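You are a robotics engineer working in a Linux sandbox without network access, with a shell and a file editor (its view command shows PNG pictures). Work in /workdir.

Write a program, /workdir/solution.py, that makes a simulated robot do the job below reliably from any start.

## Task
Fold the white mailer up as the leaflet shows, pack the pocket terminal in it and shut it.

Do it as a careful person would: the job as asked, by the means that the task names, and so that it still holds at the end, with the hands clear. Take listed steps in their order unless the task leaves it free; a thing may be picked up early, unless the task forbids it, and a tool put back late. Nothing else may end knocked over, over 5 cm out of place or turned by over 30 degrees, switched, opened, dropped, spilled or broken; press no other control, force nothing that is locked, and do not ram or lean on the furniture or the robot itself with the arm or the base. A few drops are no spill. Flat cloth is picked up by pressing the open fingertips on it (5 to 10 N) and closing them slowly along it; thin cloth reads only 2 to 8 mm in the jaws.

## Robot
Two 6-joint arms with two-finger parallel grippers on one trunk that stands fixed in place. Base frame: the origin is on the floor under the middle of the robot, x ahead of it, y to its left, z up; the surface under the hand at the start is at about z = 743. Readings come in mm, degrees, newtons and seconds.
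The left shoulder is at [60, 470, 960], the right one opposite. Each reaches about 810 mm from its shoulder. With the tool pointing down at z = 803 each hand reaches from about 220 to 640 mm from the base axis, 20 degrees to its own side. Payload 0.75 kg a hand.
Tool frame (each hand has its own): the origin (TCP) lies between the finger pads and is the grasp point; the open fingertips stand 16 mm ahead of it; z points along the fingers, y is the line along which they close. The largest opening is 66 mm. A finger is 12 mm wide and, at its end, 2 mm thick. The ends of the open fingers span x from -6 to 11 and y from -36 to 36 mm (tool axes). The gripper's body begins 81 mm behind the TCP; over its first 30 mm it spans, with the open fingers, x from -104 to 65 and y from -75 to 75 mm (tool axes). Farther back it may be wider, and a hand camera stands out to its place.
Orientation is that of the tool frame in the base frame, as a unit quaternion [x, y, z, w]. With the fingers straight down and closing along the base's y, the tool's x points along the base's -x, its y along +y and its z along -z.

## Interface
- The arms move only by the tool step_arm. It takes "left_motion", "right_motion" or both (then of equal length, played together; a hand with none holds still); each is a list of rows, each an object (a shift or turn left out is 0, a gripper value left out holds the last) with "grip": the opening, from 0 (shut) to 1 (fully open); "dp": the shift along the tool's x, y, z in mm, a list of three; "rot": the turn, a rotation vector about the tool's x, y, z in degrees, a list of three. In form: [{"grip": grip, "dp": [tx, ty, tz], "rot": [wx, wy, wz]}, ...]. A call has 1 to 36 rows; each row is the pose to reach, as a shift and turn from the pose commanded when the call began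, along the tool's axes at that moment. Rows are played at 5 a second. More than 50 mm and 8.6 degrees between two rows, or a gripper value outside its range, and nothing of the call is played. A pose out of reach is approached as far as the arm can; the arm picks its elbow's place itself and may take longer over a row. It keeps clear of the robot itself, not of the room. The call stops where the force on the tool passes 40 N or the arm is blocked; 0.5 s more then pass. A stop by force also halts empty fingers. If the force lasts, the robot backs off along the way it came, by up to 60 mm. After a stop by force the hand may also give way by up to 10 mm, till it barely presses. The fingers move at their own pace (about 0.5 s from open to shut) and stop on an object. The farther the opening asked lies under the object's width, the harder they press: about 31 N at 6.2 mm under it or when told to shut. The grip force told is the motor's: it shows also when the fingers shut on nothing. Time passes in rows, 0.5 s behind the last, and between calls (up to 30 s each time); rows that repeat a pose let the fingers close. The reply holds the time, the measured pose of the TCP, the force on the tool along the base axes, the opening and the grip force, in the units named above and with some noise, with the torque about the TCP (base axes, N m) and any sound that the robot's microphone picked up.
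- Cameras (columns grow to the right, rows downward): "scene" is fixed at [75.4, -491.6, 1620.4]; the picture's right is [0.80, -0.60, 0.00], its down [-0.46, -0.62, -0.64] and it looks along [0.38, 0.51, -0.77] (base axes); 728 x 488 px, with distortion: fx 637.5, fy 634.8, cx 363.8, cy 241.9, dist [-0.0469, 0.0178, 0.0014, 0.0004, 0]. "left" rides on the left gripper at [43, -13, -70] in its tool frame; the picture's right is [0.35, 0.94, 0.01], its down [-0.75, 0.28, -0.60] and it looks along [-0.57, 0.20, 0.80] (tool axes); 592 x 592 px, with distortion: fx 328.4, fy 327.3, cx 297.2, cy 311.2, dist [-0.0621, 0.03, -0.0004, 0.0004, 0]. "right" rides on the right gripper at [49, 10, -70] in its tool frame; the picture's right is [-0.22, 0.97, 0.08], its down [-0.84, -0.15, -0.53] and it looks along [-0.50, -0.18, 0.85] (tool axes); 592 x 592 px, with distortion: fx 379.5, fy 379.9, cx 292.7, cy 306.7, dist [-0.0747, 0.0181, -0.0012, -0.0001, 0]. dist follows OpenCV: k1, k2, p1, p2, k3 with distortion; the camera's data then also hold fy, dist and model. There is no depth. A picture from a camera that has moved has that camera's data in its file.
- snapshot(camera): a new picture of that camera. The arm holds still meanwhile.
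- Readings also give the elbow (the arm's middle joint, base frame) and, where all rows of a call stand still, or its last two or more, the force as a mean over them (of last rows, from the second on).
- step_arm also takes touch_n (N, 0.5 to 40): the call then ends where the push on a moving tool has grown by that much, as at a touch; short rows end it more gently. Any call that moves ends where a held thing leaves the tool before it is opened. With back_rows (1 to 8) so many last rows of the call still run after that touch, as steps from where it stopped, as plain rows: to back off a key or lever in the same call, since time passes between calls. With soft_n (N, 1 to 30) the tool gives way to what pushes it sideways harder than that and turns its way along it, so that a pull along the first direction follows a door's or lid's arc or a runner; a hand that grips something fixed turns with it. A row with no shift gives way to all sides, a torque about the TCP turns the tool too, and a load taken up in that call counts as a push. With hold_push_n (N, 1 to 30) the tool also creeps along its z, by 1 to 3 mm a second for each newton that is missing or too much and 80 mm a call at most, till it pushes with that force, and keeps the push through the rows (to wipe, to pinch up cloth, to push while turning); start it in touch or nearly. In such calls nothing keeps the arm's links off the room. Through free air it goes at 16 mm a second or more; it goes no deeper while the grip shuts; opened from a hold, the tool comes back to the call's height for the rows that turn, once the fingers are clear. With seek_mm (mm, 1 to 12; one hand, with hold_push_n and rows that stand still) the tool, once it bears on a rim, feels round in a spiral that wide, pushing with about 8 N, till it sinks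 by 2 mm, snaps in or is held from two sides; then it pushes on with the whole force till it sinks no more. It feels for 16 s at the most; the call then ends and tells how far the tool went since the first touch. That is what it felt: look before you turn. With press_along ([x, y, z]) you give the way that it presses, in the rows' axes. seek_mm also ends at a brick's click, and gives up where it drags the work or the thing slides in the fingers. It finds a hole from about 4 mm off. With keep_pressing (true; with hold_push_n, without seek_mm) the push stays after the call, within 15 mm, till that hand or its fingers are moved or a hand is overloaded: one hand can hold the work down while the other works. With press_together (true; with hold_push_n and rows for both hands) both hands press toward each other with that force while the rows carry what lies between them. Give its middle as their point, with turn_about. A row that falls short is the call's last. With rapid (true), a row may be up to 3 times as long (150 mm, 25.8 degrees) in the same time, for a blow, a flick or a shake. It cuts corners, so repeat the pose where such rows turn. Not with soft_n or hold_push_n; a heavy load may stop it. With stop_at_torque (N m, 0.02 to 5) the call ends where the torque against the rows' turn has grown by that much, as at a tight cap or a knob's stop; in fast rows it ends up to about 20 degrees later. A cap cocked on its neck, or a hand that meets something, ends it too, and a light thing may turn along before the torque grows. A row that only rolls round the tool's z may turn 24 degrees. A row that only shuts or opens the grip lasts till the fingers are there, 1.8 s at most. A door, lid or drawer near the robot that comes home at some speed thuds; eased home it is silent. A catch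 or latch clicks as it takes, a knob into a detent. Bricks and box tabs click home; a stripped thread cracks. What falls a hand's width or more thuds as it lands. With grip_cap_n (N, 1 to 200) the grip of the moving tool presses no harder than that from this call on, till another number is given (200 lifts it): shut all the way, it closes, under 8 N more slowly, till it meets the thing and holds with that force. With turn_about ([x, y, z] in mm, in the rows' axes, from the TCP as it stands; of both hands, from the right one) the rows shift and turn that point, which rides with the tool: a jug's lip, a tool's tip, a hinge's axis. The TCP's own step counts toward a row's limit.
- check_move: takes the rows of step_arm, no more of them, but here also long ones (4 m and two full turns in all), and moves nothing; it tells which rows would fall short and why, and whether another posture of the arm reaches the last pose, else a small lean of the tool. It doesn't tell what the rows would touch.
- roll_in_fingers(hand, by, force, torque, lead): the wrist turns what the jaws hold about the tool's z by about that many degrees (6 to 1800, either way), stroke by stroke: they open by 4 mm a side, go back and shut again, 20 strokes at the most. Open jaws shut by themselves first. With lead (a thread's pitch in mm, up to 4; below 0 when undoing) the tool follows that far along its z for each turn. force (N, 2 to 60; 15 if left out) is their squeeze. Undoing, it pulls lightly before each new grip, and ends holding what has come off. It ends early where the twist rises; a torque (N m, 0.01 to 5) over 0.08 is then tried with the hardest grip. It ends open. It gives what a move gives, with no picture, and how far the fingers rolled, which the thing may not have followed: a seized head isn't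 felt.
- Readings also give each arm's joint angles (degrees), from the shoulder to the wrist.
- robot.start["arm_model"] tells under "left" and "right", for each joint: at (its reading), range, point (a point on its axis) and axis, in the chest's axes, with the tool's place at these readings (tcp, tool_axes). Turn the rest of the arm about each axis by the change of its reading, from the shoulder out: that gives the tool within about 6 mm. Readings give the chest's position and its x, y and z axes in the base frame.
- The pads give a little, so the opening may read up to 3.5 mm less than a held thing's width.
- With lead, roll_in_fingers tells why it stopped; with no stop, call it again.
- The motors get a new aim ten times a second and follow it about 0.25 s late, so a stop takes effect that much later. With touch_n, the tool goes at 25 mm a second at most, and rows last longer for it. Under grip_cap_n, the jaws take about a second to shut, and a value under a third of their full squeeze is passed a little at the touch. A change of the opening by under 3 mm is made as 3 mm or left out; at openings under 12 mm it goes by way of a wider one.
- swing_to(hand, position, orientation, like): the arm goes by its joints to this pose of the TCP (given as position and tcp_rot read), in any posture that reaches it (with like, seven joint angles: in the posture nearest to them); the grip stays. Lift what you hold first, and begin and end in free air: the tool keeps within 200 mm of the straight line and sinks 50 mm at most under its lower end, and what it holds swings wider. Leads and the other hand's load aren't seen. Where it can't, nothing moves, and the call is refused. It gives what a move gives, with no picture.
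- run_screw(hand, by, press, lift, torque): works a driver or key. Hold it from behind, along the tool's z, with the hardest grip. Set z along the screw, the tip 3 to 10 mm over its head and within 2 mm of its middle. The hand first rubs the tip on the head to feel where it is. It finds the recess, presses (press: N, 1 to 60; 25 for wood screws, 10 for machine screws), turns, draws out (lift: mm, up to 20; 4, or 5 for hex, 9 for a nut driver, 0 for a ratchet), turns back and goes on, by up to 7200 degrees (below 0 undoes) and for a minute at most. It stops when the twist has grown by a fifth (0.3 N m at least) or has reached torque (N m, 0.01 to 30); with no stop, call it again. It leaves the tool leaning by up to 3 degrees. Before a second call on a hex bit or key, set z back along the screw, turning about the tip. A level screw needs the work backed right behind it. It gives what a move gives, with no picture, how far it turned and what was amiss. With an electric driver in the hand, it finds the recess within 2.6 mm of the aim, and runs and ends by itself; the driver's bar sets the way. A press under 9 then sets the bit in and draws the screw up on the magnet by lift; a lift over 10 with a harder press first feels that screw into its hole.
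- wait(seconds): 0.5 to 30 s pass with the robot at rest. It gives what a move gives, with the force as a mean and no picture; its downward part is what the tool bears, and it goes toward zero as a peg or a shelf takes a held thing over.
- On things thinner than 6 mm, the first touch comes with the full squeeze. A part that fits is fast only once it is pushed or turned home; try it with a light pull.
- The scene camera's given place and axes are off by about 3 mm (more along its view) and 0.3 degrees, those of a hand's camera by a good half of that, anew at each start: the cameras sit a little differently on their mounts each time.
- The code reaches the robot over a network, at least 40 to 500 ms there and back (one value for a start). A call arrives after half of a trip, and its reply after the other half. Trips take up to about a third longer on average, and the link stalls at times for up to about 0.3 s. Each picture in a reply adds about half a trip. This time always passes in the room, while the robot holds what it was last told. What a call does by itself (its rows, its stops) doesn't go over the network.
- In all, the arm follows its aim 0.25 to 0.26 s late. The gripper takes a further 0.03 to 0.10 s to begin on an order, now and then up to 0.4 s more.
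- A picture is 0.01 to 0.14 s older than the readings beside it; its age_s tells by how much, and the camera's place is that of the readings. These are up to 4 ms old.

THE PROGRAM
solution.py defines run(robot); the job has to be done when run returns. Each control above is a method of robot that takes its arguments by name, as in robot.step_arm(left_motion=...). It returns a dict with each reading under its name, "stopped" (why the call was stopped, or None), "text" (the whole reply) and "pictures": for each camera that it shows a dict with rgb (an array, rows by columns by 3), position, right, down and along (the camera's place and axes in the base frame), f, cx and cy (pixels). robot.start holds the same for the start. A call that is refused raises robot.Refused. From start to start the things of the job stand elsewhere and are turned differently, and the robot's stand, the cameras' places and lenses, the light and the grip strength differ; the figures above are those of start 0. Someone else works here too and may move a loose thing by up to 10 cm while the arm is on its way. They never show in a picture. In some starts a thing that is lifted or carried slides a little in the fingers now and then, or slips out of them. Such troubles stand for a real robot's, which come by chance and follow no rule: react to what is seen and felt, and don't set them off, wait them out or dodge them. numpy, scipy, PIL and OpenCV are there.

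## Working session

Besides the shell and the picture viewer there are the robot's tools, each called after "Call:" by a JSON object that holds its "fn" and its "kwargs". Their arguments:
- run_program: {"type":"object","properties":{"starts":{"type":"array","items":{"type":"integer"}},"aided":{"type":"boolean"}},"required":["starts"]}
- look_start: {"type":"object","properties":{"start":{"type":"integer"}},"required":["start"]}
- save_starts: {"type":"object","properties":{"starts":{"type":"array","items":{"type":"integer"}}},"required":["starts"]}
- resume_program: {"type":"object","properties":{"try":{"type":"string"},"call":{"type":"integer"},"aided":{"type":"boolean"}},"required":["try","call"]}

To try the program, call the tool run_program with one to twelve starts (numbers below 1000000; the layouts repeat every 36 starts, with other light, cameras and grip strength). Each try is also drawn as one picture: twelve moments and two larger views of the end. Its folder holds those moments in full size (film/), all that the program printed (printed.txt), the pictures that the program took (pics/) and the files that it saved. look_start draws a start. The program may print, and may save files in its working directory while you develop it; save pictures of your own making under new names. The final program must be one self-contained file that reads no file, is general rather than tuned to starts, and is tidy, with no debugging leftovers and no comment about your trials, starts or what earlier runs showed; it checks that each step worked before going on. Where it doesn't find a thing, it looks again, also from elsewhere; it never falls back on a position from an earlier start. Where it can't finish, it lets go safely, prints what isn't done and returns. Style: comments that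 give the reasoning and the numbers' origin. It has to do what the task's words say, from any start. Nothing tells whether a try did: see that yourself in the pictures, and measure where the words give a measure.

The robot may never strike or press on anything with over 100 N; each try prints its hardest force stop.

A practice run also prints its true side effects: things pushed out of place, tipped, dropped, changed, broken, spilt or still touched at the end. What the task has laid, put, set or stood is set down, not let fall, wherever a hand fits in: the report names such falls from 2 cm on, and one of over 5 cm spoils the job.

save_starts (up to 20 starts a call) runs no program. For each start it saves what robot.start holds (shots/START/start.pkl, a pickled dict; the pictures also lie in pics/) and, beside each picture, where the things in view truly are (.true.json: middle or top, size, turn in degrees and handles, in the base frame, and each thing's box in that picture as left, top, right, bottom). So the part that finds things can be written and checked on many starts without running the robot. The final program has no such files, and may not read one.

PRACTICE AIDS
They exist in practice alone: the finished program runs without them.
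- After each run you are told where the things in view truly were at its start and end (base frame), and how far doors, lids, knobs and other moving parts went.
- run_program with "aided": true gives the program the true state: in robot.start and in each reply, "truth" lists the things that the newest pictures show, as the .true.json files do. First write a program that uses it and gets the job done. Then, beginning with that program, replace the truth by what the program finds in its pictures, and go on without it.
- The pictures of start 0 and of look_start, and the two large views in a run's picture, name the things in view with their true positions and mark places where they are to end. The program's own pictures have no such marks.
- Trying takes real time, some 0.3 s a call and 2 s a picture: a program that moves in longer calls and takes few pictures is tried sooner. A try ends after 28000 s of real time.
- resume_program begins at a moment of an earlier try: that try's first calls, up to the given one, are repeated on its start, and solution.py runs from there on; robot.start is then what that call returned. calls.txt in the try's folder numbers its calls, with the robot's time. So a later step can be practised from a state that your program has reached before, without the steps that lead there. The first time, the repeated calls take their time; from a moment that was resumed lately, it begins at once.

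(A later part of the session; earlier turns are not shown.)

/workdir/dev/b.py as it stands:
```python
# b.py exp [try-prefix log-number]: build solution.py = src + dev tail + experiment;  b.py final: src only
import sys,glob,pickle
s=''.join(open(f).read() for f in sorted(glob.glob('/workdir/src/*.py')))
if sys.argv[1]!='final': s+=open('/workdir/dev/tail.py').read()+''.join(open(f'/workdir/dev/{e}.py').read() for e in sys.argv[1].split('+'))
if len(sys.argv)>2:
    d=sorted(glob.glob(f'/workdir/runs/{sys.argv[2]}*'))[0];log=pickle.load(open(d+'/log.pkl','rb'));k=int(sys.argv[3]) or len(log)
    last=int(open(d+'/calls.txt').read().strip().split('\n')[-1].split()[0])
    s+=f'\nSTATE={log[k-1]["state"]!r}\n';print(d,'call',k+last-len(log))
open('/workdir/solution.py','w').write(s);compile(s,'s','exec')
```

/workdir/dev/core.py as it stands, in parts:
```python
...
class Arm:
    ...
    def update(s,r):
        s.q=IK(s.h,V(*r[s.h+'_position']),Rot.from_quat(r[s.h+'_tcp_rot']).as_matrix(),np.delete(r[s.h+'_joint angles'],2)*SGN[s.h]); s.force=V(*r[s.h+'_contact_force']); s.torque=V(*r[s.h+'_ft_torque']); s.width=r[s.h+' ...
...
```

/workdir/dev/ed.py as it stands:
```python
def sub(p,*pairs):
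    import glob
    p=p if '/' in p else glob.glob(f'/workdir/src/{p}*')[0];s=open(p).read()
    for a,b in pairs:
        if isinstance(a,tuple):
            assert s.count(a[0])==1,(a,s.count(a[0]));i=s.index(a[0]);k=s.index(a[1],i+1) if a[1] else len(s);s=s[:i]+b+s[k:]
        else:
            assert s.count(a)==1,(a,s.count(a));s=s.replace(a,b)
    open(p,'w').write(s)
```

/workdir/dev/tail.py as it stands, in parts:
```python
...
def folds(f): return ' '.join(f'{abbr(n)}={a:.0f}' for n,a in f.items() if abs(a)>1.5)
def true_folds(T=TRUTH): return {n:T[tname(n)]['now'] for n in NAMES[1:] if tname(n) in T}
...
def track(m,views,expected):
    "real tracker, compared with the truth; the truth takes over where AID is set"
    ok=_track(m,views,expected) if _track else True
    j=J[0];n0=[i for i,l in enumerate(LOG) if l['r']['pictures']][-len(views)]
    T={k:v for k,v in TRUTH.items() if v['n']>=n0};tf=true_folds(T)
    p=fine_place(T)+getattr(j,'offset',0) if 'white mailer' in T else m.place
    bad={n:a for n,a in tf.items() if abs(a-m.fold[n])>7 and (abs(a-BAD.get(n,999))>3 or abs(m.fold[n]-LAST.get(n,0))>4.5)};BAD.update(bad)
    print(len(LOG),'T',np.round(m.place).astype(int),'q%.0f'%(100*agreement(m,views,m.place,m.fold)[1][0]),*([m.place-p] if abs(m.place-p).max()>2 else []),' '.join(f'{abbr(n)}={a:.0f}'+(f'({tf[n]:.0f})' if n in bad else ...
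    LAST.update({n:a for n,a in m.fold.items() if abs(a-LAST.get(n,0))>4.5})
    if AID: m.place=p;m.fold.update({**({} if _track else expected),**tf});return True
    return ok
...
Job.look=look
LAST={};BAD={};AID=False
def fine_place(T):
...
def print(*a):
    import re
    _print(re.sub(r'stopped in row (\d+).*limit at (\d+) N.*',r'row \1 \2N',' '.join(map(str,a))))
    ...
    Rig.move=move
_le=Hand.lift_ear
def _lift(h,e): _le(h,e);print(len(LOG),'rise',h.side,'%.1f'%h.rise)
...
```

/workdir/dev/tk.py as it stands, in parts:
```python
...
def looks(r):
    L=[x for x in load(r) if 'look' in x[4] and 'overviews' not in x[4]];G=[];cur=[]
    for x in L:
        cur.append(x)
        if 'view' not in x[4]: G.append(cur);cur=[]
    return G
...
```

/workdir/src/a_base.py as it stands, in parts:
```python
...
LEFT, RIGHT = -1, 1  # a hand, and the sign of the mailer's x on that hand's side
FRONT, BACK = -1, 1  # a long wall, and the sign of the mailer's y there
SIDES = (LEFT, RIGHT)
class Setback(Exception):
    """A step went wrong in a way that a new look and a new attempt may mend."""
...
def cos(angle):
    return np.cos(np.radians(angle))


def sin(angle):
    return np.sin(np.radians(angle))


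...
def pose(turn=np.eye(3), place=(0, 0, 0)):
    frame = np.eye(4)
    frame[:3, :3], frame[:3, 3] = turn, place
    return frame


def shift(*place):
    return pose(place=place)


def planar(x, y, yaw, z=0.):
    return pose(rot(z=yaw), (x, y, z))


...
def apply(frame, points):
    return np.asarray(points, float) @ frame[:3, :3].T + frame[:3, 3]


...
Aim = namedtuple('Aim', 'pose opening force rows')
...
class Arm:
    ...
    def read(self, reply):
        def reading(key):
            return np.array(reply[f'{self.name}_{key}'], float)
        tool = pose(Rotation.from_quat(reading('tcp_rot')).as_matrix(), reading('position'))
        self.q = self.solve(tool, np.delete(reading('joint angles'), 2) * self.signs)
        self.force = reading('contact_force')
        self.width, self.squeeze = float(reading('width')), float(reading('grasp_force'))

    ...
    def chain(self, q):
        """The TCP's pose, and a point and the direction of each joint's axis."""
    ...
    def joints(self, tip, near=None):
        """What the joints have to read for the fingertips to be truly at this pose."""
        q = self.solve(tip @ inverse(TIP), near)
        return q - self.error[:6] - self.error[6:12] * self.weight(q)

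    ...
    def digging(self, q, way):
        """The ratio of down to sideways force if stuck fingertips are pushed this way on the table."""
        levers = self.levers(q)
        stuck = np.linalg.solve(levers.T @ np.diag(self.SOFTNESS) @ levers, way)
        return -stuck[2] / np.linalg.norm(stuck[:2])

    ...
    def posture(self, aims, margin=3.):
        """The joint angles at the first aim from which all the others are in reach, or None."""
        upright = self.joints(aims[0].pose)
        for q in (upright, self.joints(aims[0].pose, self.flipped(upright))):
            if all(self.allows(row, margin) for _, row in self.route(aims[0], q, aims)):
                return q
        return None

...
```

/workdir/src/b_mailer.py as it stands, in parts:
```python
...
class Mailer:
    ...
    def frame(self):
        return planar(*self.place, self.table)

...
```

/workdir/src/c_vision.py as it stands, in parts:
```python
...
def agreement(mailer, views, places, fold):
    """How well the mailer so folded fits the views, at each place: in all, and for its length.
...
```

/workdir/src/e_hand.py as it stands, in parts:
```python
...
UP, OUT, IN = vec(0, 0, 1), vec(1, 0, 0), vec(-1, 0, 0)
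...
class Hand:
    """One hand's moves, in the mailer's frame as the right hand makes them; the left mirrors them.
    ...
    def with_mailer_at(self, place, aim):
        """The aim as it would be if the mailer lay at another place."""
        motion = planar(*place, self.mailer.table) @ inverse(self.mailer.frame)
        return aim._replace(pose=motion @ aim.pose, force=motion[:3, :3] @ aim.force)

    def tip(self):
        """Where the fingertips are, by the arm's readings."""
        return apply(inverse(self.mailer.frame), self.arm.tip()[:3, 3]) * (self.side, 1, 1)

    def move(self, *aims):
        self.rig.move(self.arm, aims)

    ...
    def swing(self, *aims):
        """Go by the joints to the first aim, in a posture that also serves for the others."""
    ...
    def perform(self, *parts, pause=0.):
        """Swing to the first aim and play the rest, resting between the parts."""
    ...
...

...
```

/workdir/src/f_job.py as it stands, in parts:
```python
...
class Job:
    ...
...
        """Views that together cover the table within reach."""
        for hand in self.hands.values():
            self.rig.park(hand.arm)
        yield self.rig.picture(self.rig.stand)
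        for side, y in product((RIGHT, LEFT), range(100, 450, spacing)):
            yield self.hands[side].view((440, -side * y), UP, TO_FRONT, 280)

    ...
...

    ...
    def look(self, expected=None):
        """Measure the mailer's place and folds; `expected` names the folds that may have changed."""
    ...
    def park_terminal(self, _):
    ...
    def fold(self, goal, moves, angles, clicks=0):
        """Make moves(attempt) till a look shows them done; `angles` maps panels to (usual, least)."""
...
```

View /workdir/pics/m.png

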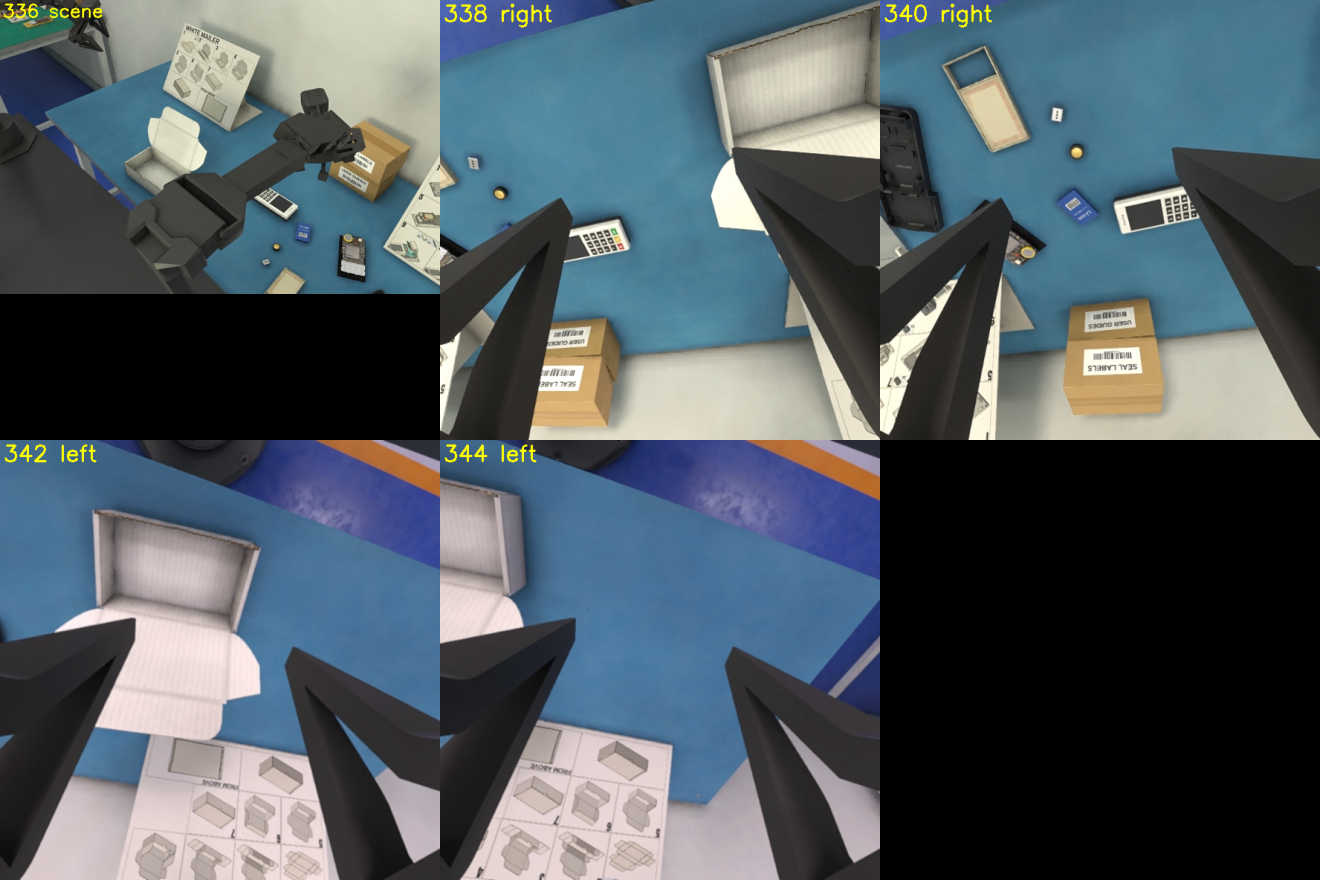

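```bash
cd /workdir/dev && python - <<'E'
from ed import sub
sub('e',(("    def push(self","    def hold_down"),'''    def feel_table(self, aim):
        """Press on the table with an aim that should just touch it; in touch it reads 0.7 mm."""
        self.move(aim._replace(force=-7 * UP, rows=5))
        self.rise = np.clip(self.rise + (self.arm.tip() - aim.pose)[2, 3] - .7, -9, 9)

    def push(self, push, places):
        """Slide the flat blank through the places, with shut fingertips on the table at its rim."""
        point, inward = push.point * (self.side, 1, 1), push.inward * (self.side, 1, 1)

        def route(tilt, camera):
            def at(gap, z, force=0., rows=1):
                return self.aim(point - (gap + 5) * inward + (z + 5 * sin(tilt)) * UP,
                                cos(tilt) * UP + sin(tilt) * inward, camera, 0, None, -force * UP, rows)

            return [at(9, 110), at(9, 15, rows=4), at(9, 0, 3, 3),
                    *[self.with_mailer_at(place, at(0, 0, 3)) for place in places],
                    *[self.with_mailer_at(places[-1], aim)
                      for aim in (at(6, 0, rows=2), at(10, 15), at(10, 110))]]

        # The soft arm digs fingertips in unless they trail; from a ratio of about 1 on they jam.
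        for most, *posture in product((.35, .67), (0, 12, 22, 32), (-inward, inward)):
            aloft, near, down, sliding, *_ = aims = route(*posture)
            way = (sliding.pose - down.pose)[:3, 3] - 9 * self.mailer.frame[:3, :3] @ push.inward
            if (self.arm.posture(aims) is not None
                    and self.arm.digging(self.arm.joints(down.pose), way) < most):
                self.swing(*aims)
                self.move(aloft._replace(rows=3), near)
                self.feel_table(down)
                return self.move(*route(*posture)[1:])
        raise Setback(f'the {self.arm.name} arm has no posture for the push')

'''),
(("        self.perform([at(190, 120), at(edge + 7, 15)","        self.move(at(edge + 7, 0, (0, 0, -4)"),
'''        self.perform([at(190, 120), at(edge + 7, 15)])
        self.feel_table(at(edge + 7, 0))  # the pad has to be right on it to meet the thin edge
'''),
(("        return Aim(planar(*place, self.mailer.table + z)",None),
'''        middle = planar(*place, self.mailer.table + self.rise + z)
        return Aim(middle @ pose(turn) @ shift(0, 0, -back), opening, np.zeros(3), rows)
'''))
sub('f',('''    def overviews(self):
        """Views that together cover the table within reach."""
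''','''    def overviews(self, spacing=230):
        """Views that together cover the table within reach."""
'''),("(RIGHT, LEFT), (100, 330)):","(RIGHT, LEFT), range(100, 450, spacing)):"),
('''    def find_terminal(self, views):
        for view in views:
''','''    def search_terminal(self, views=()):
        """Close overviews follow on the given views, since the fingers hide a part of each."""
        self.find_terminal(chain(views, self.overviews(115)))

    def find_terminal(self, views):
        for view in views:
'''),
("self.find_terminal(views[1:] + more_views)","self.search_terminal(views[1:] + more_views)"),
("        self.find_terminal(self.overviews())\n        hand, style","        self.search_terminal()\n        hand, style"),
("            self.find_terminal(self.overviews())\n","            self.search_terminal()\n"),
("self.find_terminal(chain(self.look(), self.overviews()))","self.search_terminal(self.look())"),
("""        self.sightings += sightings
""","""        self.sightings += sightings
        for hand in self.hands.values():
            hand.rise = 0.
"""),
("""        self.fold('standing the front wall upright', self.crease_front_wall, {('wall', FRONT): (87, 84)})
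""","""        self.fold('standing the front wall upright', self.crease_front_wall,
                  {('wall', FRONT): (87, 83), **{('ear', side, FRONT): (-22, 45) for side in SIDES}})
"""))
E
grep -n "def park_terminal" -A16 ../src/f_job.py; cat te.py
```

```text
184:    def park_terminal(self, _):
185-        places = self.room.parking_places(self.terminal, self.mailer, self.work_place)
186-
187-        def routes(side):
188-            own = [place for place in places if place[1] * side < 0]
189-            return ([(place + (0, 0, turn), GRASP_HEIGHT + lift) for lift in (LIFT, 0)]
190-                    for place, turn in product(own[:30], (0, 180)))
191-
192-        if places:
193-            self.carry_terminal(routes)
194-            self.search_terminal()
195-            self.look()
196-        return not self.room.parking_places(self.terminal, self.mailer, self.work_place)
197-
198-    def push_blank(self, failed, _):
199-        """Make one push; `failed` lists the pushes that went wrong since the blank last moved."""
200-        if failed:
# te.py runs... : sequential replay of all looks through the current tracker, errors only
exec(open('tk.py').read().split("if __name__")[0])
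def replay(runs):
    m=None;out=[];t0=time.process_time();Q=[]
    for r in runs.split('+'):
        r,_,upto=r.partition(':')
        log=pickle.load(open(rundir(r)+'/log.pkl','rb'));clicks=[i for i,l in enumerate(log) if 'click' in l['r']['text']];nl=0
        for G in looks(r):
            n=G[-1][0];j=G[-1][3]
            if upto and n>int(upto): break
            if m is None: m=Mailer(j.mailer.place,j.mailer.table)
            m.place=j.mailer.place;m.table=j.mailer.table
            while nl<len(clicks) and clicks[nl]<n: m.lock((1,-1)[nl]);nl+=1
            T={};[T.update(x[2]) for x in G];tf=true_folds(T);views=[x[1]() for x in G]
            ok=track(m,views,j.expected);e=m.place-fine_place(T)-j.offset if 'white mailer' in T else np.zeros(3)
            Q.append(agreement(m,views,m.place,m.fold)[1][0])
            bad=' '.join(f'{abbr(k)}={m.fold[k]:.0f}({a:.0f})' for k,a in tf.items() if abs(a-m.fold[k])>7)
            if bad or not ok or abs(e).max()>2.5: out.append(f'{n}{"" if ok else " LOST"} {e if abs(e).max()>2.5 else ""} {bad}')
    return f'{runs} n={len(Q)} q {min(Q):.2f}..{max(Q):.2f} {time.process_time()-t0:.0f}s: '+' | '.join(out)
if __name__=='__main__':
    import multiprocessing as mp
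    with mp.Pool(2) as p:
        for o in p.imap(replay,sys.argv[1:]): print(o)
```

```bash
cd /workdir/dev && python - <<'E'
from ed import sub
sub('e',("""            aloft, near, down, sliding, *_ = aims = route(*posture)
            way = (sliding.pose - down.pose)[:3, 3] - 9 * self.mailer.frame[:3, :3] @ push.inward
""","""            aloft, near, down, *_ = aims = route(*posture)
"""),
("""push.inward * (self.side, 1, 1)

""","""push.inward * (self.side, 1, 1)
        way = apply(planar(*places[0]), push.point) - apply(planar(*self.mailer.place), push.point)

"""))
sub('f',("""    def park_terminal(self, _):
""","""    def park_terminal(self, attempt):
        if attempt:
            self.search_terminal()
"""),("partial(self.push_blank, []), 14)","partial(self.push_blank, []), 20)"))
E
cat > t1.py <<'E'
exec(open('tk.py').read().split("if __name__")[0])
for r in ('082_start18','082_start31','082_start33','082_start35','081_start22','081_start27'):
    for G in looks(r):
        j=G[-1][3]
        if j.expected.get(('wall',FRONT))==87:
            m=j.mailer;views=[x[1]() for x in G];T={};[T.update(x[2]) for x in G]
            track(m,views,{('wall',FRONT):87,('ear',1,-1):-22,('ear',-1,-1):-22});print(r,'%.2f'%agreement(m,views,m.place,m.fold)[1][0],folds(m.fold),'|',folds(true_folds(T)))
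E
python t1.py
```

```text
082_start18 0.80 FW=87 BW=44 L=-2 LFE=-21 LBE=14 RFE=-21 | LFE=-22 LBE=14 RFE=-22
082_start31 0.72 FW=87 BW=46 L=-3 LFE=-28 LBE=15 RFE=-29 | LFE=-27 LBE=13 RFE=-27
082_start33 0.80 FW=87 BW=45 L=-2 LFE=-22 LBE=12 RFE=-25 | LFE=-23 LBE=12 RFE=-23
082_start35 0.77 FW=87 BW=46 L=-3 LFE=-25 LBE=13 RFE=-26 | LFE=-24 LBE=13 RFE=-24
081_start22 0.82 FW=85 BW=42 LFE=-13 LBE=5 RFE=-10 | LFE=-15 LBE=5 RFE=-10
081_start27 0.78 FW=84 BW=47 L=-5 LFE=-17 LBE=13 RFE=-17 | LFE=-17 LBE=13 RFE=-17
```

```bash
cd /workdir/dev && python - <<'E'
s=open('tail.py').read()
if 'QUIET' not in s:
    s=s.replace("""    print(len(LOG),'T',np.round(m.place)""","""    again=bool(expected) and expected==PREV[0];PREV[0]=expected or PREV[0]
    if not QUIET or again or not ok or abs(m.place-p).max()>4 or agreement(m,views,m.place,m.fold)[1][0]<.67: print(len(LOG),'AGAIN' if again else 'T',np.round(m.place)""")
    s=s.replace("LAST={};BAD={};AID=False","LAST={};BAD={};AID=False;QUIET=False;PREV=[None]")
    s=s[:s.index("_le=Hand.lift_ear")]+"""_le=Hand.feel_table
def _feel(h,e): _le(h,e);print(len(LOG),'rise',h.side,'%.1f'%h.rise)
Hand.feel_table=_feel
"""
    open('tail.py','w').write(s)
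E
printf 'QUIET=True\ndef main(j): steps(j);print("END")\n' > x.py; python b.py x
```

```text
(no output)
```

Call:
{"fn": "run_program", "kwargs": {"starts": [68,14,15,16,17,19], "aided": true}}

```text
start 68: the program ran to its end; ended at 866 s after 419 calls; force stops 0; side effects: none; picture: runs/083_start68/film.png
truly, at the start (base frame, mm): white mailer middle [433.0, 206.0, 733.0], turned -66.0 degrees; pocket terminal middle [641.0, -107.0, 746.0], turned -89.0 degrees; white mailer inside top [437.0, 208.0, 734.0], turned -66.0 degrees; white mailer left outer wall middle [385.0, 318.0, 733.0], turned to 0.0 degrees (shut 90.0, open 0.0); white mailer left back ear middle [460.0, 346.0, 733.0], turned to 0.0 degrees (shut 90.0, open 0.0); white mailer left wall top middle [373.0, 344.0, 733.0], turned to 0.0 degrees (shut 90.0, open 0.0); white mailer left inner wall middle [362.0, 370.0, 733.0], turned to 0.0 degrees (shut 90.0, open 0.0); white mailer back wall middle [509.0, 239.0, 733.0], turned to -0.0 degrees (shut 90.0, open 0.0); white mailer right front ear middle [406.0, 66.0, 733.0], turned to -0.0 degrees (shut 90.0, open 0.0); white mailer left front ear middle [312.0, 282.0, 733.0], turned to -0.0 degrees (shut 90.0, open 0.0); white mailer left lid wing middle [542.0, 370.0, 733.0], turned to 0.0 degrees (shut 90.0, open 0.0); white mailer front wall middle [358.0, 174.0, 733.0], turned to 0.0 degrees (shut 90.0, open 0.0); white mailer lid middle [583.0, 271.0, 733.0], turned to -0.0 degrees (shut 90.0, open 0.0); white mailer right inner wall middle [504.0, 43.0, 733.0], turned to 0.0 degrees (shut 90.0, open 0.0); white mailer right wall top middle [493.0, 68.0, 733.0], turned to 0.0 degrees (shut 90.0, open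 0.0); white mailer right outer wall middle [482.0, 94.0, 733.0], turned to 0.0 degrees (shut 90.0, open 0.0)
truly, at the end (base frame, mm): white mailer right wall top middle [360.0, -41.0, 785.0], turned to 87.7 degrees (shut 90.0, open 0.0); white mailer left wall top middle [351.0, 146.0, 785.0], turned to 87.8 degrees (shut 90.0, open 0.0); white mailer right lid wing middle [358.0, -35.0, 764.0], turned to 88.8 degrees (shut 90.0, open 0.0); white mailer left lid wing middle [350.0, 141.0, 764.0], turned to 87.8 degrees (shut 90.0, open 0.0); white mailer right outer wall middle [360.0, -43.0, 759.0], turned to 89.5 degrees (shut 90.0, open 0.0); white mailer left outer wall middle [351.0, 149.0, 759.0], turned to 89.5 degrees (shut 90.0, open 0.0); white mailer right inner wall middle [359.0, -38.0, 760.0], turned to 91.6 degrees (shut 90.0, open 0.0); white mailer left inner wall middle [351.0, 144.0, 760.0], turned to 92.4 degrees (shut 90.0, open 0.0); white mailer lid middle [355.0, 53.0, 783.0], turned to 91.2 degrees (shut 90.0, open 0.0); white mailer back wall middle [411.0, 55.0, 759.0], turned to 91.0 degrees (shut 90.0, open 0.0); white mailer front wall middle [299.0, 50.0, 759.0], turned to 89.3 degrees (shut 90.0, open 0.0); white mailer tuck flap middle [301.0, 50.0, 758.0], turned to 88.3 degrees (shut 90.0, open 0.0); round speaker middle [410.0, -388.0, 737.0], turned -128.0 degrees; stripe reader middle [353.0, -396.0, 737.0], turned -117.0 degrees; flat battery middle [502.0, -414.0, 737.0], turned -66.0 degrees; aerial frame middle [314.0, -477.0, 738.0], turned -87.0 degrees
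truly, parts that move: white mailer left outer wall turns from 90 (shut) to 0 (open) degrees: 0 at the start, 0 to 90.5 on the way, 89.5 at the end; white mailer left back ear turns from 90 (shut) to 0 (open) degrees: 0 at the start, -12.3 to 162.1 on the way, 89.5 at the end; white mailer left wall top turns from 90 (shut) to 0 (open) degrees: 0 at the start, -0.4 to 102.8 on the way, 87.8 at the end; white mailer left inner wall turns from 90 (shut) to 0 (open) degrees: 0 at the start, 0 to 103.2 on the way, 92.4 at the end; white mailer back wall turns from 90 (shut) to 0 (open) degrees: -0 at the start, -0 to 145.5 on the way, 91 at the end; white mailer right front ear turns from 90 (shut) to 0 (open) degrees: -0 at the start, -51.2 to 172 on the way, 89.5 at the end; white mailer left front ear turns from 90 (shut) to 0 (open) degrees: -0 at the start, -51.2 to 165 on the way, 89.5 at the end; white mailer left lid wing turns from 90 (shut) to 0 (open) degrees: 0 at the start, -27.9 to 87.8 on the way, 87.8 at the end
27 cal [435.5 210.2 -66.4] [2.5 4.2] -1.2 7
49 rise -1 0.7
bringing the blank between the hands: the left arm has no posture for the push
bringing the blank between the hands: the left arm has no posture for the push
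bringing the blank between the hands: the left arm has no posture for the push
75 rise -1 0.8
86 rise 1 -2.5
121 cal [405.2  49.9 -81.9] [1.2 3.9] 0.9 20
127 rise -1 -1.0
147 rise 1 -1.9
  !! 296 ['heard: click, click']
  !! 311 ['heard: click, click']
367 T [365  57 -88] q66 L=-1 TF=44(54)  
END
cpu 78

start 14: the program ran to its end; ended at 894 s after 416 calls; force stops 1, the hardest at 45 N; side effects: none; picture: runs/083_start14/film.png
truly, at the start (base frame, mm): white mailer middle [349.0, 243.0, 741.0], turned -97.0 degrees; pocket terminal middle [374.0, -191.0, 753.0], turned -163.0 degrees; white mailer inside top [353.0, 243.0, 742.0], turned -97.0 degrees; white mailer right inner wall middle [326.0, 67.0, 741.0], turned to 0.0 degrees (shut 90.0, open 0.0); white mailer left outer wall middle [365.0, 364.0, 741.0], turned to 0.0 degrees (shut 90.0, open 0.0); white mailer left back ear middle [444.0, 350.0, 741.0], turned to 0.0 degrees (shut 90.0, open 0.0); white mailer left wall top middle [369.0, 392.0, 741.0], turned to 0.0 degrees (shut 90.0, open 0.0); white mailer left inner wall middle [372.0, 420.0, 741.0], turned to 0.0 degrees (shut 90.0, open 0.0); white mailer right wall top middle [330.0, 94.0, 741.0], turned to 0.0 degrees (shut 90.0, open 0.0); white mailer left front ear middle [285.0, 371.0, 741.0], turned to -0.0 degrees (shut 90.0, open 0.0); white mailer right outer wall middle [334.0, 122.0, 741.0], turned to 0.0 degrees (shut 90.0, open 0.0); white mailer back wall middle [431.0, 233.0, 741.0], turned to -0.0 degrees (shut 90.0, open 0.0); white mailer left lid wing middle [527.0, 328.0, 741.0], turned to 0.0 degrees (shut 90.0, open 0.0); white mailer right front ear middle [254.0, 137.0, 741.0], turned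 to -0.0 degrees (shut 90.0, open 0.0); white mailer right back ear middle [414.0, 116.0, 741.0], turned to 0.0 degrees (shut 90.0, open 0.0); white mailer front wall middle [268.0, 254.0, 741.0], turned to 0.0 degrees (shut 90.0, open 0.0)
truly, at the end (base frame, mm): white mailer left wall top middle [357.0, 150.0, 793.0], turned to 90.5 degrees (shut 90.0, open 0.0); white mailer right wall top middle [368.0, -37.0, 793.0], turned to 89.9 degrees (shut 90.0, open 0.0); white mailer left lid wing middle [356.0, 145.0, 771.0], turned to 87.8 degrees (shut 90.0, open 0.0); white mailer left outer wall middle [357.0, 152.0, 767.0], turned to 89.5 degrees (shut 90.0, open 0.0); white mailer right lid wing middle [367.0, -32.0, 771.0], turned to 88.1 degrees (shut 90.0, open 0.0); white mailer left inner wall middle [358.0, 148.0, 767.0], turned to 89.6 degrees (shut 90.0, open 0.0); white mailer right outer wall middle [369.0, -39.0, 767.0], turned to 89.5 degrees (shut 90.0, open 0.0); white mailer right inner wall middle [368.0, -35.0, 767.0], turned to 90.4 degrees (shut 90.0, open 0.0); white mailer lid middle [363.0, 57.0, 791.0], turned to 90.9 degrees (shut 90.0, open 0.0); white mailer back wall middle [418.0, 60.0, 767.0], turned to 91.3 degrees (shut 90.0, open 0.0); white mailer front wall middle [307.0, 53.0, 766.0], turned to 89.1 degrees (shut 90.0, open 0.0); white mailer tuck flap middle [309.0, 53.0, 765.0], turned to 88.7 degrees (shut 90.0, open 0.0); stripe reader middle [316.0, -399.0, 744.0], turned -48.0 degrees; round speaker middle [387.0, -412.0, 744.0], turned -118.0 degrees; flat battery middle [456.0, -414.0, 744.0], turned -108.0 degrees; mailer leaflet middle [733.0, 81.0, 872.0], turned -92.0 degrees
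truly, parts that move: white mailer right inner wall turns from 90 (shut) to 0 (open) degrees: 0 at the start, 0 to 106 on the way, 90.4 at the end; white mailer left outer wall turns from 90 (shut) to 0 (open) degrees: 0 at the start, -0.4 to 90.5 on the way, 89.5 at the end; white mailer left back ear turns from 90 (shut) to 0 (open) degrees: 0 at the start, -4 to 163.7 on the way, 89.5 at the end; white mailer left wall top turns from 90 (shut) to 0 (open) degrees: 0 at the start, -0.2 to 101.6 on the way, 90.5 at the end; white mailer left inner wall turns from 90 (shut) to 0 (open) degrees: 0 at the start, 0 to 103 on the way, 89.6 at the end; white mailer right wall top turns from 90 (shut) to 0 (open) degrees: 0 at the start, -0.5 to 101.2 on the way, 89.9 at the end; white mailer left front ear turns from 90 (shut) to 0 (open) degrees: -0 at the start, -51.5 to 168.1 on the way, 89.5 at the end; white mailer right outer wall turns from 90 (shut) to 0 (open) degrees: 0 at the start, 0 to 90.5 on the way, 89.5 at the end
27 cal [349.  243.4 -97.6] [0.  0.4] -1.9 6
49 rise -1 1.2
60 rise -1 1.7
bringing the blank between the hands: row 12 45N
76 rise -1 1.6
111 cal [324.8  69.  -89.1] [-0.2  0. ] -0.8 19
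117 rise -1 0.3
137 rise 1 -0.9
  !! 298 ['heard: click, click']
  !! 313 ['heard: click, click']
END
cpu 69

start 15: the program ran to its end; ended at 834 s after 413 calls; force stops 1, the hardest at 46 N; side effects: none; picture: runs/083_start15/film.png
truly, at the start (base frame, mm): white mailer middle [394.0, 155.0, 739.0], turned -139.0 degrees; pocket terminal middle [522.0, -189.0, 752.0], turned 35.0 degrees; white mailer inside top [397.0, 152.0, 740.0], turned -139.0 degrees; aerial frame middle [387.0, -567.0, 744.0], turned -86.0 degrees; lower shell middle [500.0, -661.0, 753.0], turned -82.0 degrees; white mailer front wall middle [341.0, 216.0, 739.0], turned to 0.0 degrees (shut 90.0, open 0.0); white mailer left front ear middle [431.0, 293.0, 739.0], turned to -0.0 degrees (shut 90.0, open 0.0); white mailer left outer wall middle [486.0, 234.0, 739.0], turned to 0.0 degrees (shut 90.0, open 0.0); white mailer left wall top middle [508.0, 253.0, 739.0], turned to 0.0 degrees (shut 90.0, open 0.0); white mailer right outer wall middle [302.0, 75.0, 739.0], turned to 0.0 degrees (shut 90.0, open 0.0); white mailer back wall middle [448.0, 92.0, 739.0], turned to -0.0 degrees (shut 90.0, open 0.0); round speaker middle [453.0, -431.0, 743.0], turned -100.0 degrees; white mailer left inner wall middle [529.0, 271.0, 739.0], turned to 0.0 degrees (shut 90.0, open 0.0); white mailer left back ear middle [536.0, 171.0, 739.0], turned to 0.0 degrees (shut 90.0, open 0.0); stripe reader middle [396.0, -404.0, 743.0], turned -95.0 degrees; tested board middle [604.0, -534.0, 759.0], turned -97.0 degrees
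truly, at the end (base frame, mm): white mailer right wall top middle [375.0, -37.0, 791.0], turned to 88.8 degrees (shut 90.0, open 0.0); white mailer left wall top middle [361.0, 150.0, 791.0], turned to 88.5 degrees (shut 90.0, open 0.0); white mailer right lid wing middle [374.0, -31.0, 770.0], turned to 87.9 degrees (shut 90.0, open 0.0); white mailer right outer wall middle [376.0, -39.0, 765.0], turned to 89.5 degrees (shut 90.0, open 0.0); white mailer left lid wing middle [360.0, 145.0, 770.0], turned to 87.8 degrees (shut 90.0, open 0.0); white mailer right inner wall middle [375.0, -34.0, 766.0], turned to 91.4 degrees (shut 90.0, open 0.0); white mailer left outer wall middle [361.0, 153.0, 765.0], turned to 89.5 degrees (shut 90.0, open 0.0); white mailer left inner wall middle [361.0, 148.0, 766.0], turned to 91.7 degrees (shut 90.0, open 0.0); white mailer lid middle [368.0, 57.0, 789.0], turned to 91.0 degrees (shut 90.0, open 0.0); white mailer back wall middle [424.0, 61.0, 765.0], turned to 91.2 degrees (shut 90.0, open 0.0); white mailer front wall middle [312.0, 53.0, 765.0], turned to 89.3 degrees (shut 90.0, open 0.0); white mailer tuck flap middle [314.0, 53.0, 764.0], turned to 88.5 degrees (shut 90.0, open 0.0); stripe reader middle [396.0, -404.0, 743.0], turned -95.0 degrees; round speaker middle [453.0, -431.0, 743.0], turned -100.0 degrees; mailer leaflet middle [761.0, 178.0, 871.0], turned -91.0 degrees; flat battery middle [583.0, -419.0, 744.0], turned -117.0 degrees
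truly, parts that move: white mailer front wall turns from 90 (shut) to 0 (open) degrees: 0 at the start, 0 to 155.1 on the way, 89.3 at the end; white mailer left front ear turns from 90 (shut) to 0 (open) degrees: -0 at the start, -49.5 to 170 on the way, 89.5 at the end; white mailer left outer wall turns from 90 (shut) to 0 (open) degrees: 0 at the start, 0 to 90.5 on the way, 89.5 at the end; white mailer left wall top turns from 90 (shut) to 0 (open) degrees: 0 at the start, -0.5 to 101.3 on the way, 88.5 at the end; white mailer right outer wall turns from 90 (shut) to 0 (open) degrees: 0 at the start, 0 to 90.5 on the way, 89.5 at the end; white mailer back wall turns from 90 (shut) to 0 (open) degrees: -0 at the start, -0 to 141 on the way, 91.2 at the end; white mailer left inner wall turns from 90 (shut) to 0 (open) degrees: 0 at the start, 0 to 108.3 on the way, 91.7 at the end; white mailer left back ear turns from 90 (shut) to 0 (open) degrees: 0 at the start, -3.8 to 165.9 on the way, 89.5 at the end
27 cal [ 396.2  151.3 -139.1] [ 2.2 -3.7] -0.1 7
49 rise -1 -3.4
60 rise -1 -3.4
bringing the blank between the hands: row 17 46N
bringing the blank between the hands: the left arm has no posture for the push
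86 rise -1 -3.3
121 cal [331.2  65.9 -92.1] [ 2.2 -1.1] 0.1 20
127 rise -1 -1.0
147 rise 1 -0.4
  !! 295 ['heard: click, click']
  !! 310 ['heard: click, click']
END
cpu 75

start 16: the program ran to its end; ended at 850 s after 395 calls; force stops 0; side effects: none; picture: runs/083_start16/film.png
truly, at the start (base frame, mm): white mailer middle [340.0, 171.0, 742.0], turned -92.0 degrees; pocket terminal middle [446.0, -170.0, 755.0], turned -47.0 degrees; white mailer inside top [344.0, 170.0, 743.0], turned -92.0 degrees; white mailer left back ear middle [424.0, 286.0, 742.0], turned to 0.0 degrees (shut 90.0, open 0.0); white mailer left lid wing middle [508.0, 272.0, 742.0], turned to 0.0 degrees (shut 90.0, open 0.0); white mailer right inner wall middle [334.0, -7.0, 742.0], turned to 0.0 degrees (shut 90.0, open 0.0); white mailer right wall top middle [335.0, 20.0, 742.0], turned to 0.0 degrees (shut 90.0, open 0.0); white mailer left inner wall middle [346.0, 349.0, 742.0], turned to 0.0 degrees (shut 90.0, open 0.0); white mailer left wall top middle [345.0, 321.0, 742.0], turned to 0.0 degrees (shut 90.0, open 0.0); white mailer left outer wall middle [344.0, 292.0, 742.0], turned to 0.0 degrees (shut 90.0, open 0.0); white mailer right outer wall middle [336.0, 49.0, 742.0], turned to 0.0 degrees (shut 90.0, open 0.0); white mailer right back ear middle [416.0, 50.0, 742.0], turned to 0.0 degrees (shut 90.0, open 0.0); mailer leaflet middle [703.0, 321.0, 874.0], turned -84.0 degrees; white mailer right front ear middle [255.0, 55.0, 742.0], turned to -0.0 degrees (shut 90.0, open 0.0); white mailer back wall middle [422.0, 168.0, 742.0], turned to -0.0 degrees (shut 90.0, open 0.0); white mailer lid middle [502.0, 165.0, 742.0], turned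 to -0.0 degrees (shut 90.0, open 0.0)
truly, at the end (base frame, mm): white mailer right wall top middle [373.0, -43.0, 794.0], turned to 90.0 degrees (shut 90.0, open 0.0); white mailer left wall top middle [354.0, 144.0, 794.0], turned to 88.9 degrees (shut 90.0, open 0.0); white mailer right lid wing middle [371.0, -37.0, 773.0], turned to 88.0 degrees (shut 90.0, open 0.0); white mailer right outer wall middle [373.0, -45.0, 768.0], turned to 89.5 degrees (shut 90.0, open 0.0); white mailer right inner wall middle [373.0, -40.0, 769.0], turned to 90.2 degrees (shut 90.0, open 0.0); white mailer left lid wing middle [353.0, 138.0, 773.0], turned to 87.8 degrees (shut 90.0, open 0.0); white mailer left outer wall middle [354.0, 146.0, 768.0], turned to 89.5 degrees (shut 90.0, open 0.0); white mailer left inner wall middle [354.0, 141.0, 769.0], turned to 91.3 degrees (shut 90.0, open 0.0); white mailer lid middle [364.0, 51.0, 792.0], turned to 90.8 degrees (shut 90.0, open 0.0); white mailer back wall middle [419.0, 56.0, 768.0], turned to 91.4 degrees (shut 90.0, open 0.0); white mailer front wall middle [307.0, 45.0, 768.0], turned to 89.1 degrees (shut 90.0, open 0.0); white mailer tuck flap middle [309.0, 45.0, 767.0], turned to 88.7 degrees (shut 90.0, open 0.0); stripe reader middle [317.0, -391.0, 746.0], turned -94.0 degrees; round speaker middle [421.0, -401.0, 745.0], turned -92.0 degrees; mailer leaflet middle [703.0, 321.0, 874.0], turned -84.0 degrees; flat battery middle [571.0, -392.0, 746.0], turned -137.0 degrees
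truly, parts that move: white mailer left back ear turns from 90 (shut) to 0 (open) degrees: 0 at the start, -14.6 to 164.2 on the way, 89.5 at the end; white mailer left lid wing turns from 90 (shut) to 0 (open) degrees: 0 at the start, -20.2 to 88 on the way, 87.8 at the end; white mailer right inner wall turns from 90 (shut) to 0 (open) degrees: 0 at the start, 0 to 107.9 on the way, 90.2 at the end; white mailer right wall top turns from 90 (shut) to 0 (open) degrees: 0 at the start, -0.5 to 97.9 on the way, 90 at the end; white mailer left inner wall turns from 90 (shut) to 0 (open) degrees: 0 at the start, 0 to 108.5 on the way, 91.3 at the end; white mailer left wall top turns from 90 (shut) to 0 (open) degrees: 0 at the start, -0.3 to 102.4 on the way, 88.9 at the end; white mailer left outer wall turns from 90 (shut) to 0 (open) degrees: 0 at the start, 0 to 90.5 on the way, 89.5 at the end; white mailer right outer wall turns from 90 (shut) to 0 (open) degrees: 0 at the start, 0 to 90.5 on the way, 89.5 at the end
27 cal [342.9 170.  -92. ] [ 2.9 -1. ] 3.4 7
putting the terminal aside: stopped in row 7 (right hand): the held thing left the tool; the commanded pose is now the measured one
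60 rise -1 -1.6
95 cal [356.8  66.5 -88.3] [ 3.8 -0.5] 1.6 20
101 rise -1 -1.4
121 rise 1 -1.5
  !! 276 ['heard: click, click']
  !! 292 ['heard: click, click']
END
cpu 68

start 17: the program ran to its end; ended at 806 s after 378 calls; force stops 0; side effects: none; picture: runs/083_start17/film.png
truly, at the start (base frame, mm): white mailer middle [344.0, 25.0, 745.0], turned -104.0 degrees; pocket terminal middle [520.0, -249.0, 758.0], turned 157.0 degrees; white mailer inside top [348.0, 24.0, 746.0], turned -104.0 degrees; white mailer right inner wall middle [301.0, -148.0, 745.0], turned to 0.0 degrees (shut 90.0, open 0.0); white mailer right back ear middle [394.0, -109.0, 745.0], turned to 0.0 degrees (shut 90.0, open 0.0); white mailer right wall top middle [308.0, -121.0, 745.0], turned to 0.0 degrees (shut 90.0, open 0.0); white mailer right outer wall middle [315.0, -94.0, 745.0], turned to 0.0 degrees (shut 90.0, open 0.0); white mailer right lid wing middle [479.0, -118.0, 745.0], turned to 0.0 degrees (shut 90.0, open 0.0); white mailer left outer wall middle [373.0, 143.0, 745.0], turned to 0.0 degrees (shut 90.0, open 0.0); white mailer left front ear middle [294.0, 159.0, 745.0], turned to -0.0 degrees (shut 90.0, open 0.0); white mailer left wall top middle [380.0, 171.0, 745.0], turned to 0.0 degrees (shut 90.0, open 0.0); white mailer right front ear middle [238.0, -70.0, 745.0], turned to -0.0 degrees (shut 90.0, open 0.0); white mailer left inner wall middle [387.0, 198.0, 745.0], turned to 0.0 degrees (shut 90.0, open 0.0); white mailer front wall middle [265.0, 44.0, 745.0], turned to 0.0 degrees (shut 90.0, open 0.0); white mailer left back ear middle [450.0, 120.0, 745.0], turned to 0.0 degrees (shut 90.0, open 0.0); white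 mailer back wall middle [424.0, 5.0, 745.0], turned to -0.0 degrees (shut 90.0, open 0.0)
truly, at the end (base frame, mm): white mailer right wall top middle [376.0, -38.0, 797.0], turned to 88.9 degrees (shut 90.0, open 0.0); white mailer left wall top middle [356.0, 149.0, 797.0], turned to 88.9 degrees (shut 90.0, open 0.0); white mailer right lid wing middle [374.0, -32.0, 776.0], turned to 88.5 degrees (shut 90.0, open 0.0); white mailer right outer wall middle [376.0, -40.0, 772.0], turned to 89.5 degrees (shut 90.0, open 0.0); white mailer right inner wall middle [375.0, -35.0, 772.0], turned to 90.7 degrees (shut 90.0, open 0.0); white mailer left lid wing middle [355.0, 143.0, 776.0], turned to 88.0 degrees (shut 90.0, open 0.0); white mailer left outer wall middle [356.0, 151.0, 772.0], turned to 89.5 degrees (shut 90.0, open 0.0); white mailer left inner wall middle [356.0, 146.0, 772.0], turned to 91.2 degrees (shut 90.0, open 0.0); white mailer lid middle [366.0, 56.0, 795.0], turned to 90.8 degrees (shut 90.0, open 0.0); white mailer back wall middle [421.0, 62.0, 771.0], turned to 91.4 degrees (shut 90.0, open 0.0); white mailer front wall middle [310.0, 50.0, 771.0], turned to 89.1 degrees (shut 90.0, open 0.0); white mailer tuck flap middle [312.0, 50.0, 770.0], turned to 88.7 degrees (shut 90.0, open 0.0); mailer leaflet middle [773.0, 17.0, 877.0], turned -99.0 degrees; round speaker middle [388.0, -479.0, 749.0], turned -59.0 degrees
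truly, parts that move: white mailer right inner wall turns from 90 (shut) to 0 (open) degrees: 0 at the start, 0 to 106.3 on the way, 90.7 at the end; white mailer right back ear turns from 90 (shut) to 0 (open) degrees: 0 at the start, -9.5 to 165.6 on the way, 89.5 at the end; white mailer right wall top turns from 90 (shut) to 0 (open) degrees: 0 at the start, -0.5 to 99.6 on the way, 88.9 at the end; white mailer right outer wall turns from 90 (shut) to 0 (open) degrees: 0 at the start, 0 to 90.5 on the way, 89.5 at the end; white mailer right lid wing turns from 90 (shut) to 0 (open) degrees: 0 at the start, -1.4 to 88.5 on the way, 88.5 at the end; white mailer left outer wall turns from 90 (shut) to 0 (open) degrees: 0 at the start, 0 to 90.5 on the way, 89.5 at the end; white mailer left front ear turns from 90 (shut) to 0 (open) degrees: -0 at the start, -52.6 to 171.9 on the way, 89.5 at the end; white mailer left wall top turns from 90 (shut) to 0 (open) degrees: 0 at the start, -0.3 to 100.6 on the way, 88.9 at the end
27 cal [ 341.5   25.3 -104.3] [-2.5  0.3] 0.4 7
bringing the blank between the hands: the right arm has no posture for the push
36 rise 1 -3.0
47 rise -1 0.3
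82 cal [330.5  63.1 -89.4] [-1.5 -0.9] -1.3 20
88 rise -1 -0.5
108 rise 1 -2.8
  !! 257 ['heard: click, click']
  !! 274 ['heard: click, click']
END
cpu 70

start 19: the program ran to its end; ended at 816 s after 399 calls; force stops 0; side effects: none; picture: runs/083_start19/film.png
truly, at the start (base frame, mm): white mailer middle [296.0, 256.0, 731.0], turned -91.0 degrees; pocket terminal middle [368.0, -71.0, 744.0], turned 140.0 degrees; white mailer inside top [300.0, 256.0, 732.0], turned -91.0 degrees; white mailer right inner wall middle [293.0, 78.0, 731.0], turned to 0.0 degrees (shut 90.0, open 0.0); white mailer right wall top middle [293.0, 106.0, 731.0], turned to 0.0 degrees (shut 90.0, open 0.0); white mailer right outer wall middle [294.0, 134.0, 731.0], turned to 0.0 degrees (shut 90.0, open 0.0); white mailer right front ear middle [214.0, 140.0, 731.0], turned to -0.0 degrees (shut 90.0, open 0.0); white mailer right back ear middle [374.0, 137.0, 731.0], turned to 0.0 degrees (shut 90.0, open 0.0); white mailer right lid wing middle [459.0, 146.0, 731.0], turned to 0.0 degrees (shut 90.0, open 0.0); white mailer front wall middle [215.0, 258.0, 731.0], turned to 0.0 degrees (shut 90.0, open 0.0); white mailer back wall middle [379.0, 255.0, 731.0], turned to -0.0 degrees (shut 90.0, open 0.0); white mailer left back ear middle [379.0, 373.0, 731.0], turned to 0.0 degrees (shut 90.0, open 0.0); white mailer left outer wall middle [299.0, 378.0, 731.0], turned to 0.0 degrees (shut 90.0, open 0.0); white mailer left wall top middle [300.0, 407.0, 731.0], turned to 0.0 degrees (shut 90.0, open 0.0); white mailer left inner wall middle [300.0, 434.0, 731.0], turned to 0.0 degrees (shut 90.0, open 0.0); white mailer left lid wing middle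 [464.0, 360.0, 731.0], turned to 0.0 degrees (shut 90.0, open 0.0)
truly, at the end (base frame, mm): white mailer right wall top middle [364.0, -33.0, 783.0], turned to 88.7 degrees (shut 90.0, open 0.0); white mailer left wall top middle [350.0, 154.0, 783.0], turned to 88.4 degrees (shut 90.0, open 0.0); white mailer right lid wing middle [362.0, -27.0, 762.0], turned to 87.8 degrees (shut 90.0, open 0.0); white mailer right outer wall middle [365.0, -35.0, 758.0], turned to 89.5 degrees (shut 90.0, open 0.0); white mailer right inner wall middle [364.0, -30.0, 758.0], turned to 91.4 degrees (shut 90.0, open 0.0); white mailer left lid wing middle [349.0, 149.0, 762.0], turned to 87.8 degrees (shut 90.0, open 0.0); white mailer left outer wall middle [350.0, 157.0, 758.0], turned to 89.5 degrees (shut 90.0, open 0.0); white mailer left inner wall middle [350.0, 152.0, 758.0], turned to 91.8 degrees (shut 90.0, open 0.0); white mailer lid middle [357.0, 61.0, 781.0], turned to 90.8 degrees (shut 90.0, open 0.0); white mailer back wall middle [412.0, 65.0, 757.0], turned to 91.4 degrees (shut 90.0, open 0.0); white mailer front wall middle [301.0, 56.0, 757.0], turned to 89.0 degrees (shut 90.0, open 0.0); white mailer tuck flap middle [303.0, 57.0, 756.0], turned to 88.7 degrees (shut 90.0, open 0.0); round speaker middle [330.0, -359.0, 735.0], turned -139.0 degrees; mailer leaflet middle [697.0, 255.0, 863.0], turned -88.0 degrees; flat battery middle [454.0, -380.0, 736.0], turned -127.0 degrees; stripe reader middle [317.0, -408.0, 735.0], turned -122.0 degrees
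truly, parts that move: white mailer right inner wall turns from 90 (shut) to 0 (open) degrees: 0 at the start, 0 to 107.6 on the way, 91.4 at the end; white mailer right wall top turns from 90 (shut) to 0 (open) degrees: 0 at the start, -0.6 to 102.5 on the way, 88.7 at the end; white mailer right outer wall turns from 90 (shut) to 0 (open) degrees: 0 at the start, 0 to 90.5 on the way, 89.5 at the end; white mailer right front ear turns from 90 (shut) to 0 (open) degrees: -0 at the start, -57.4 to 168.2 on the way, 89.5 at the end; white mailer right back ear turns from 90 (shut) to 0 (open) degrees: 0 at the start, -11.1 to 164.8 on the way, 89.5 at the end; white mailer right lid wing turns from 90 (shut) to 0 (open) degrees: 0 at the start, -0.5 to 87.9 on the way, 87.8 at the end; white mailer front wall turns from 90 (shut) to 0 (open) degrees: 0 at the start, 0 to 157.2 on the way, 89 at the end; white mailer back wall turns from 90 (shut) to 0 (open) degrees: -0 at the start, -0 to 145.8 on the way, 91.4 at the end
27 cal [305.2 254.2 -91.6] [ 9.2 -1.8] 1.6 7
53 rise -1 -2.2
64 rise -1 -2.5
99 cal [284.9  59.  -88. ] [ 5.9 -3. ] 4.1 20
105 rise -1 -3.1
125 rise 1 -1.7
  !! 276 ['heard: click, click']
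  !! 292 ['heard: click, click']
END
cpu 69
```

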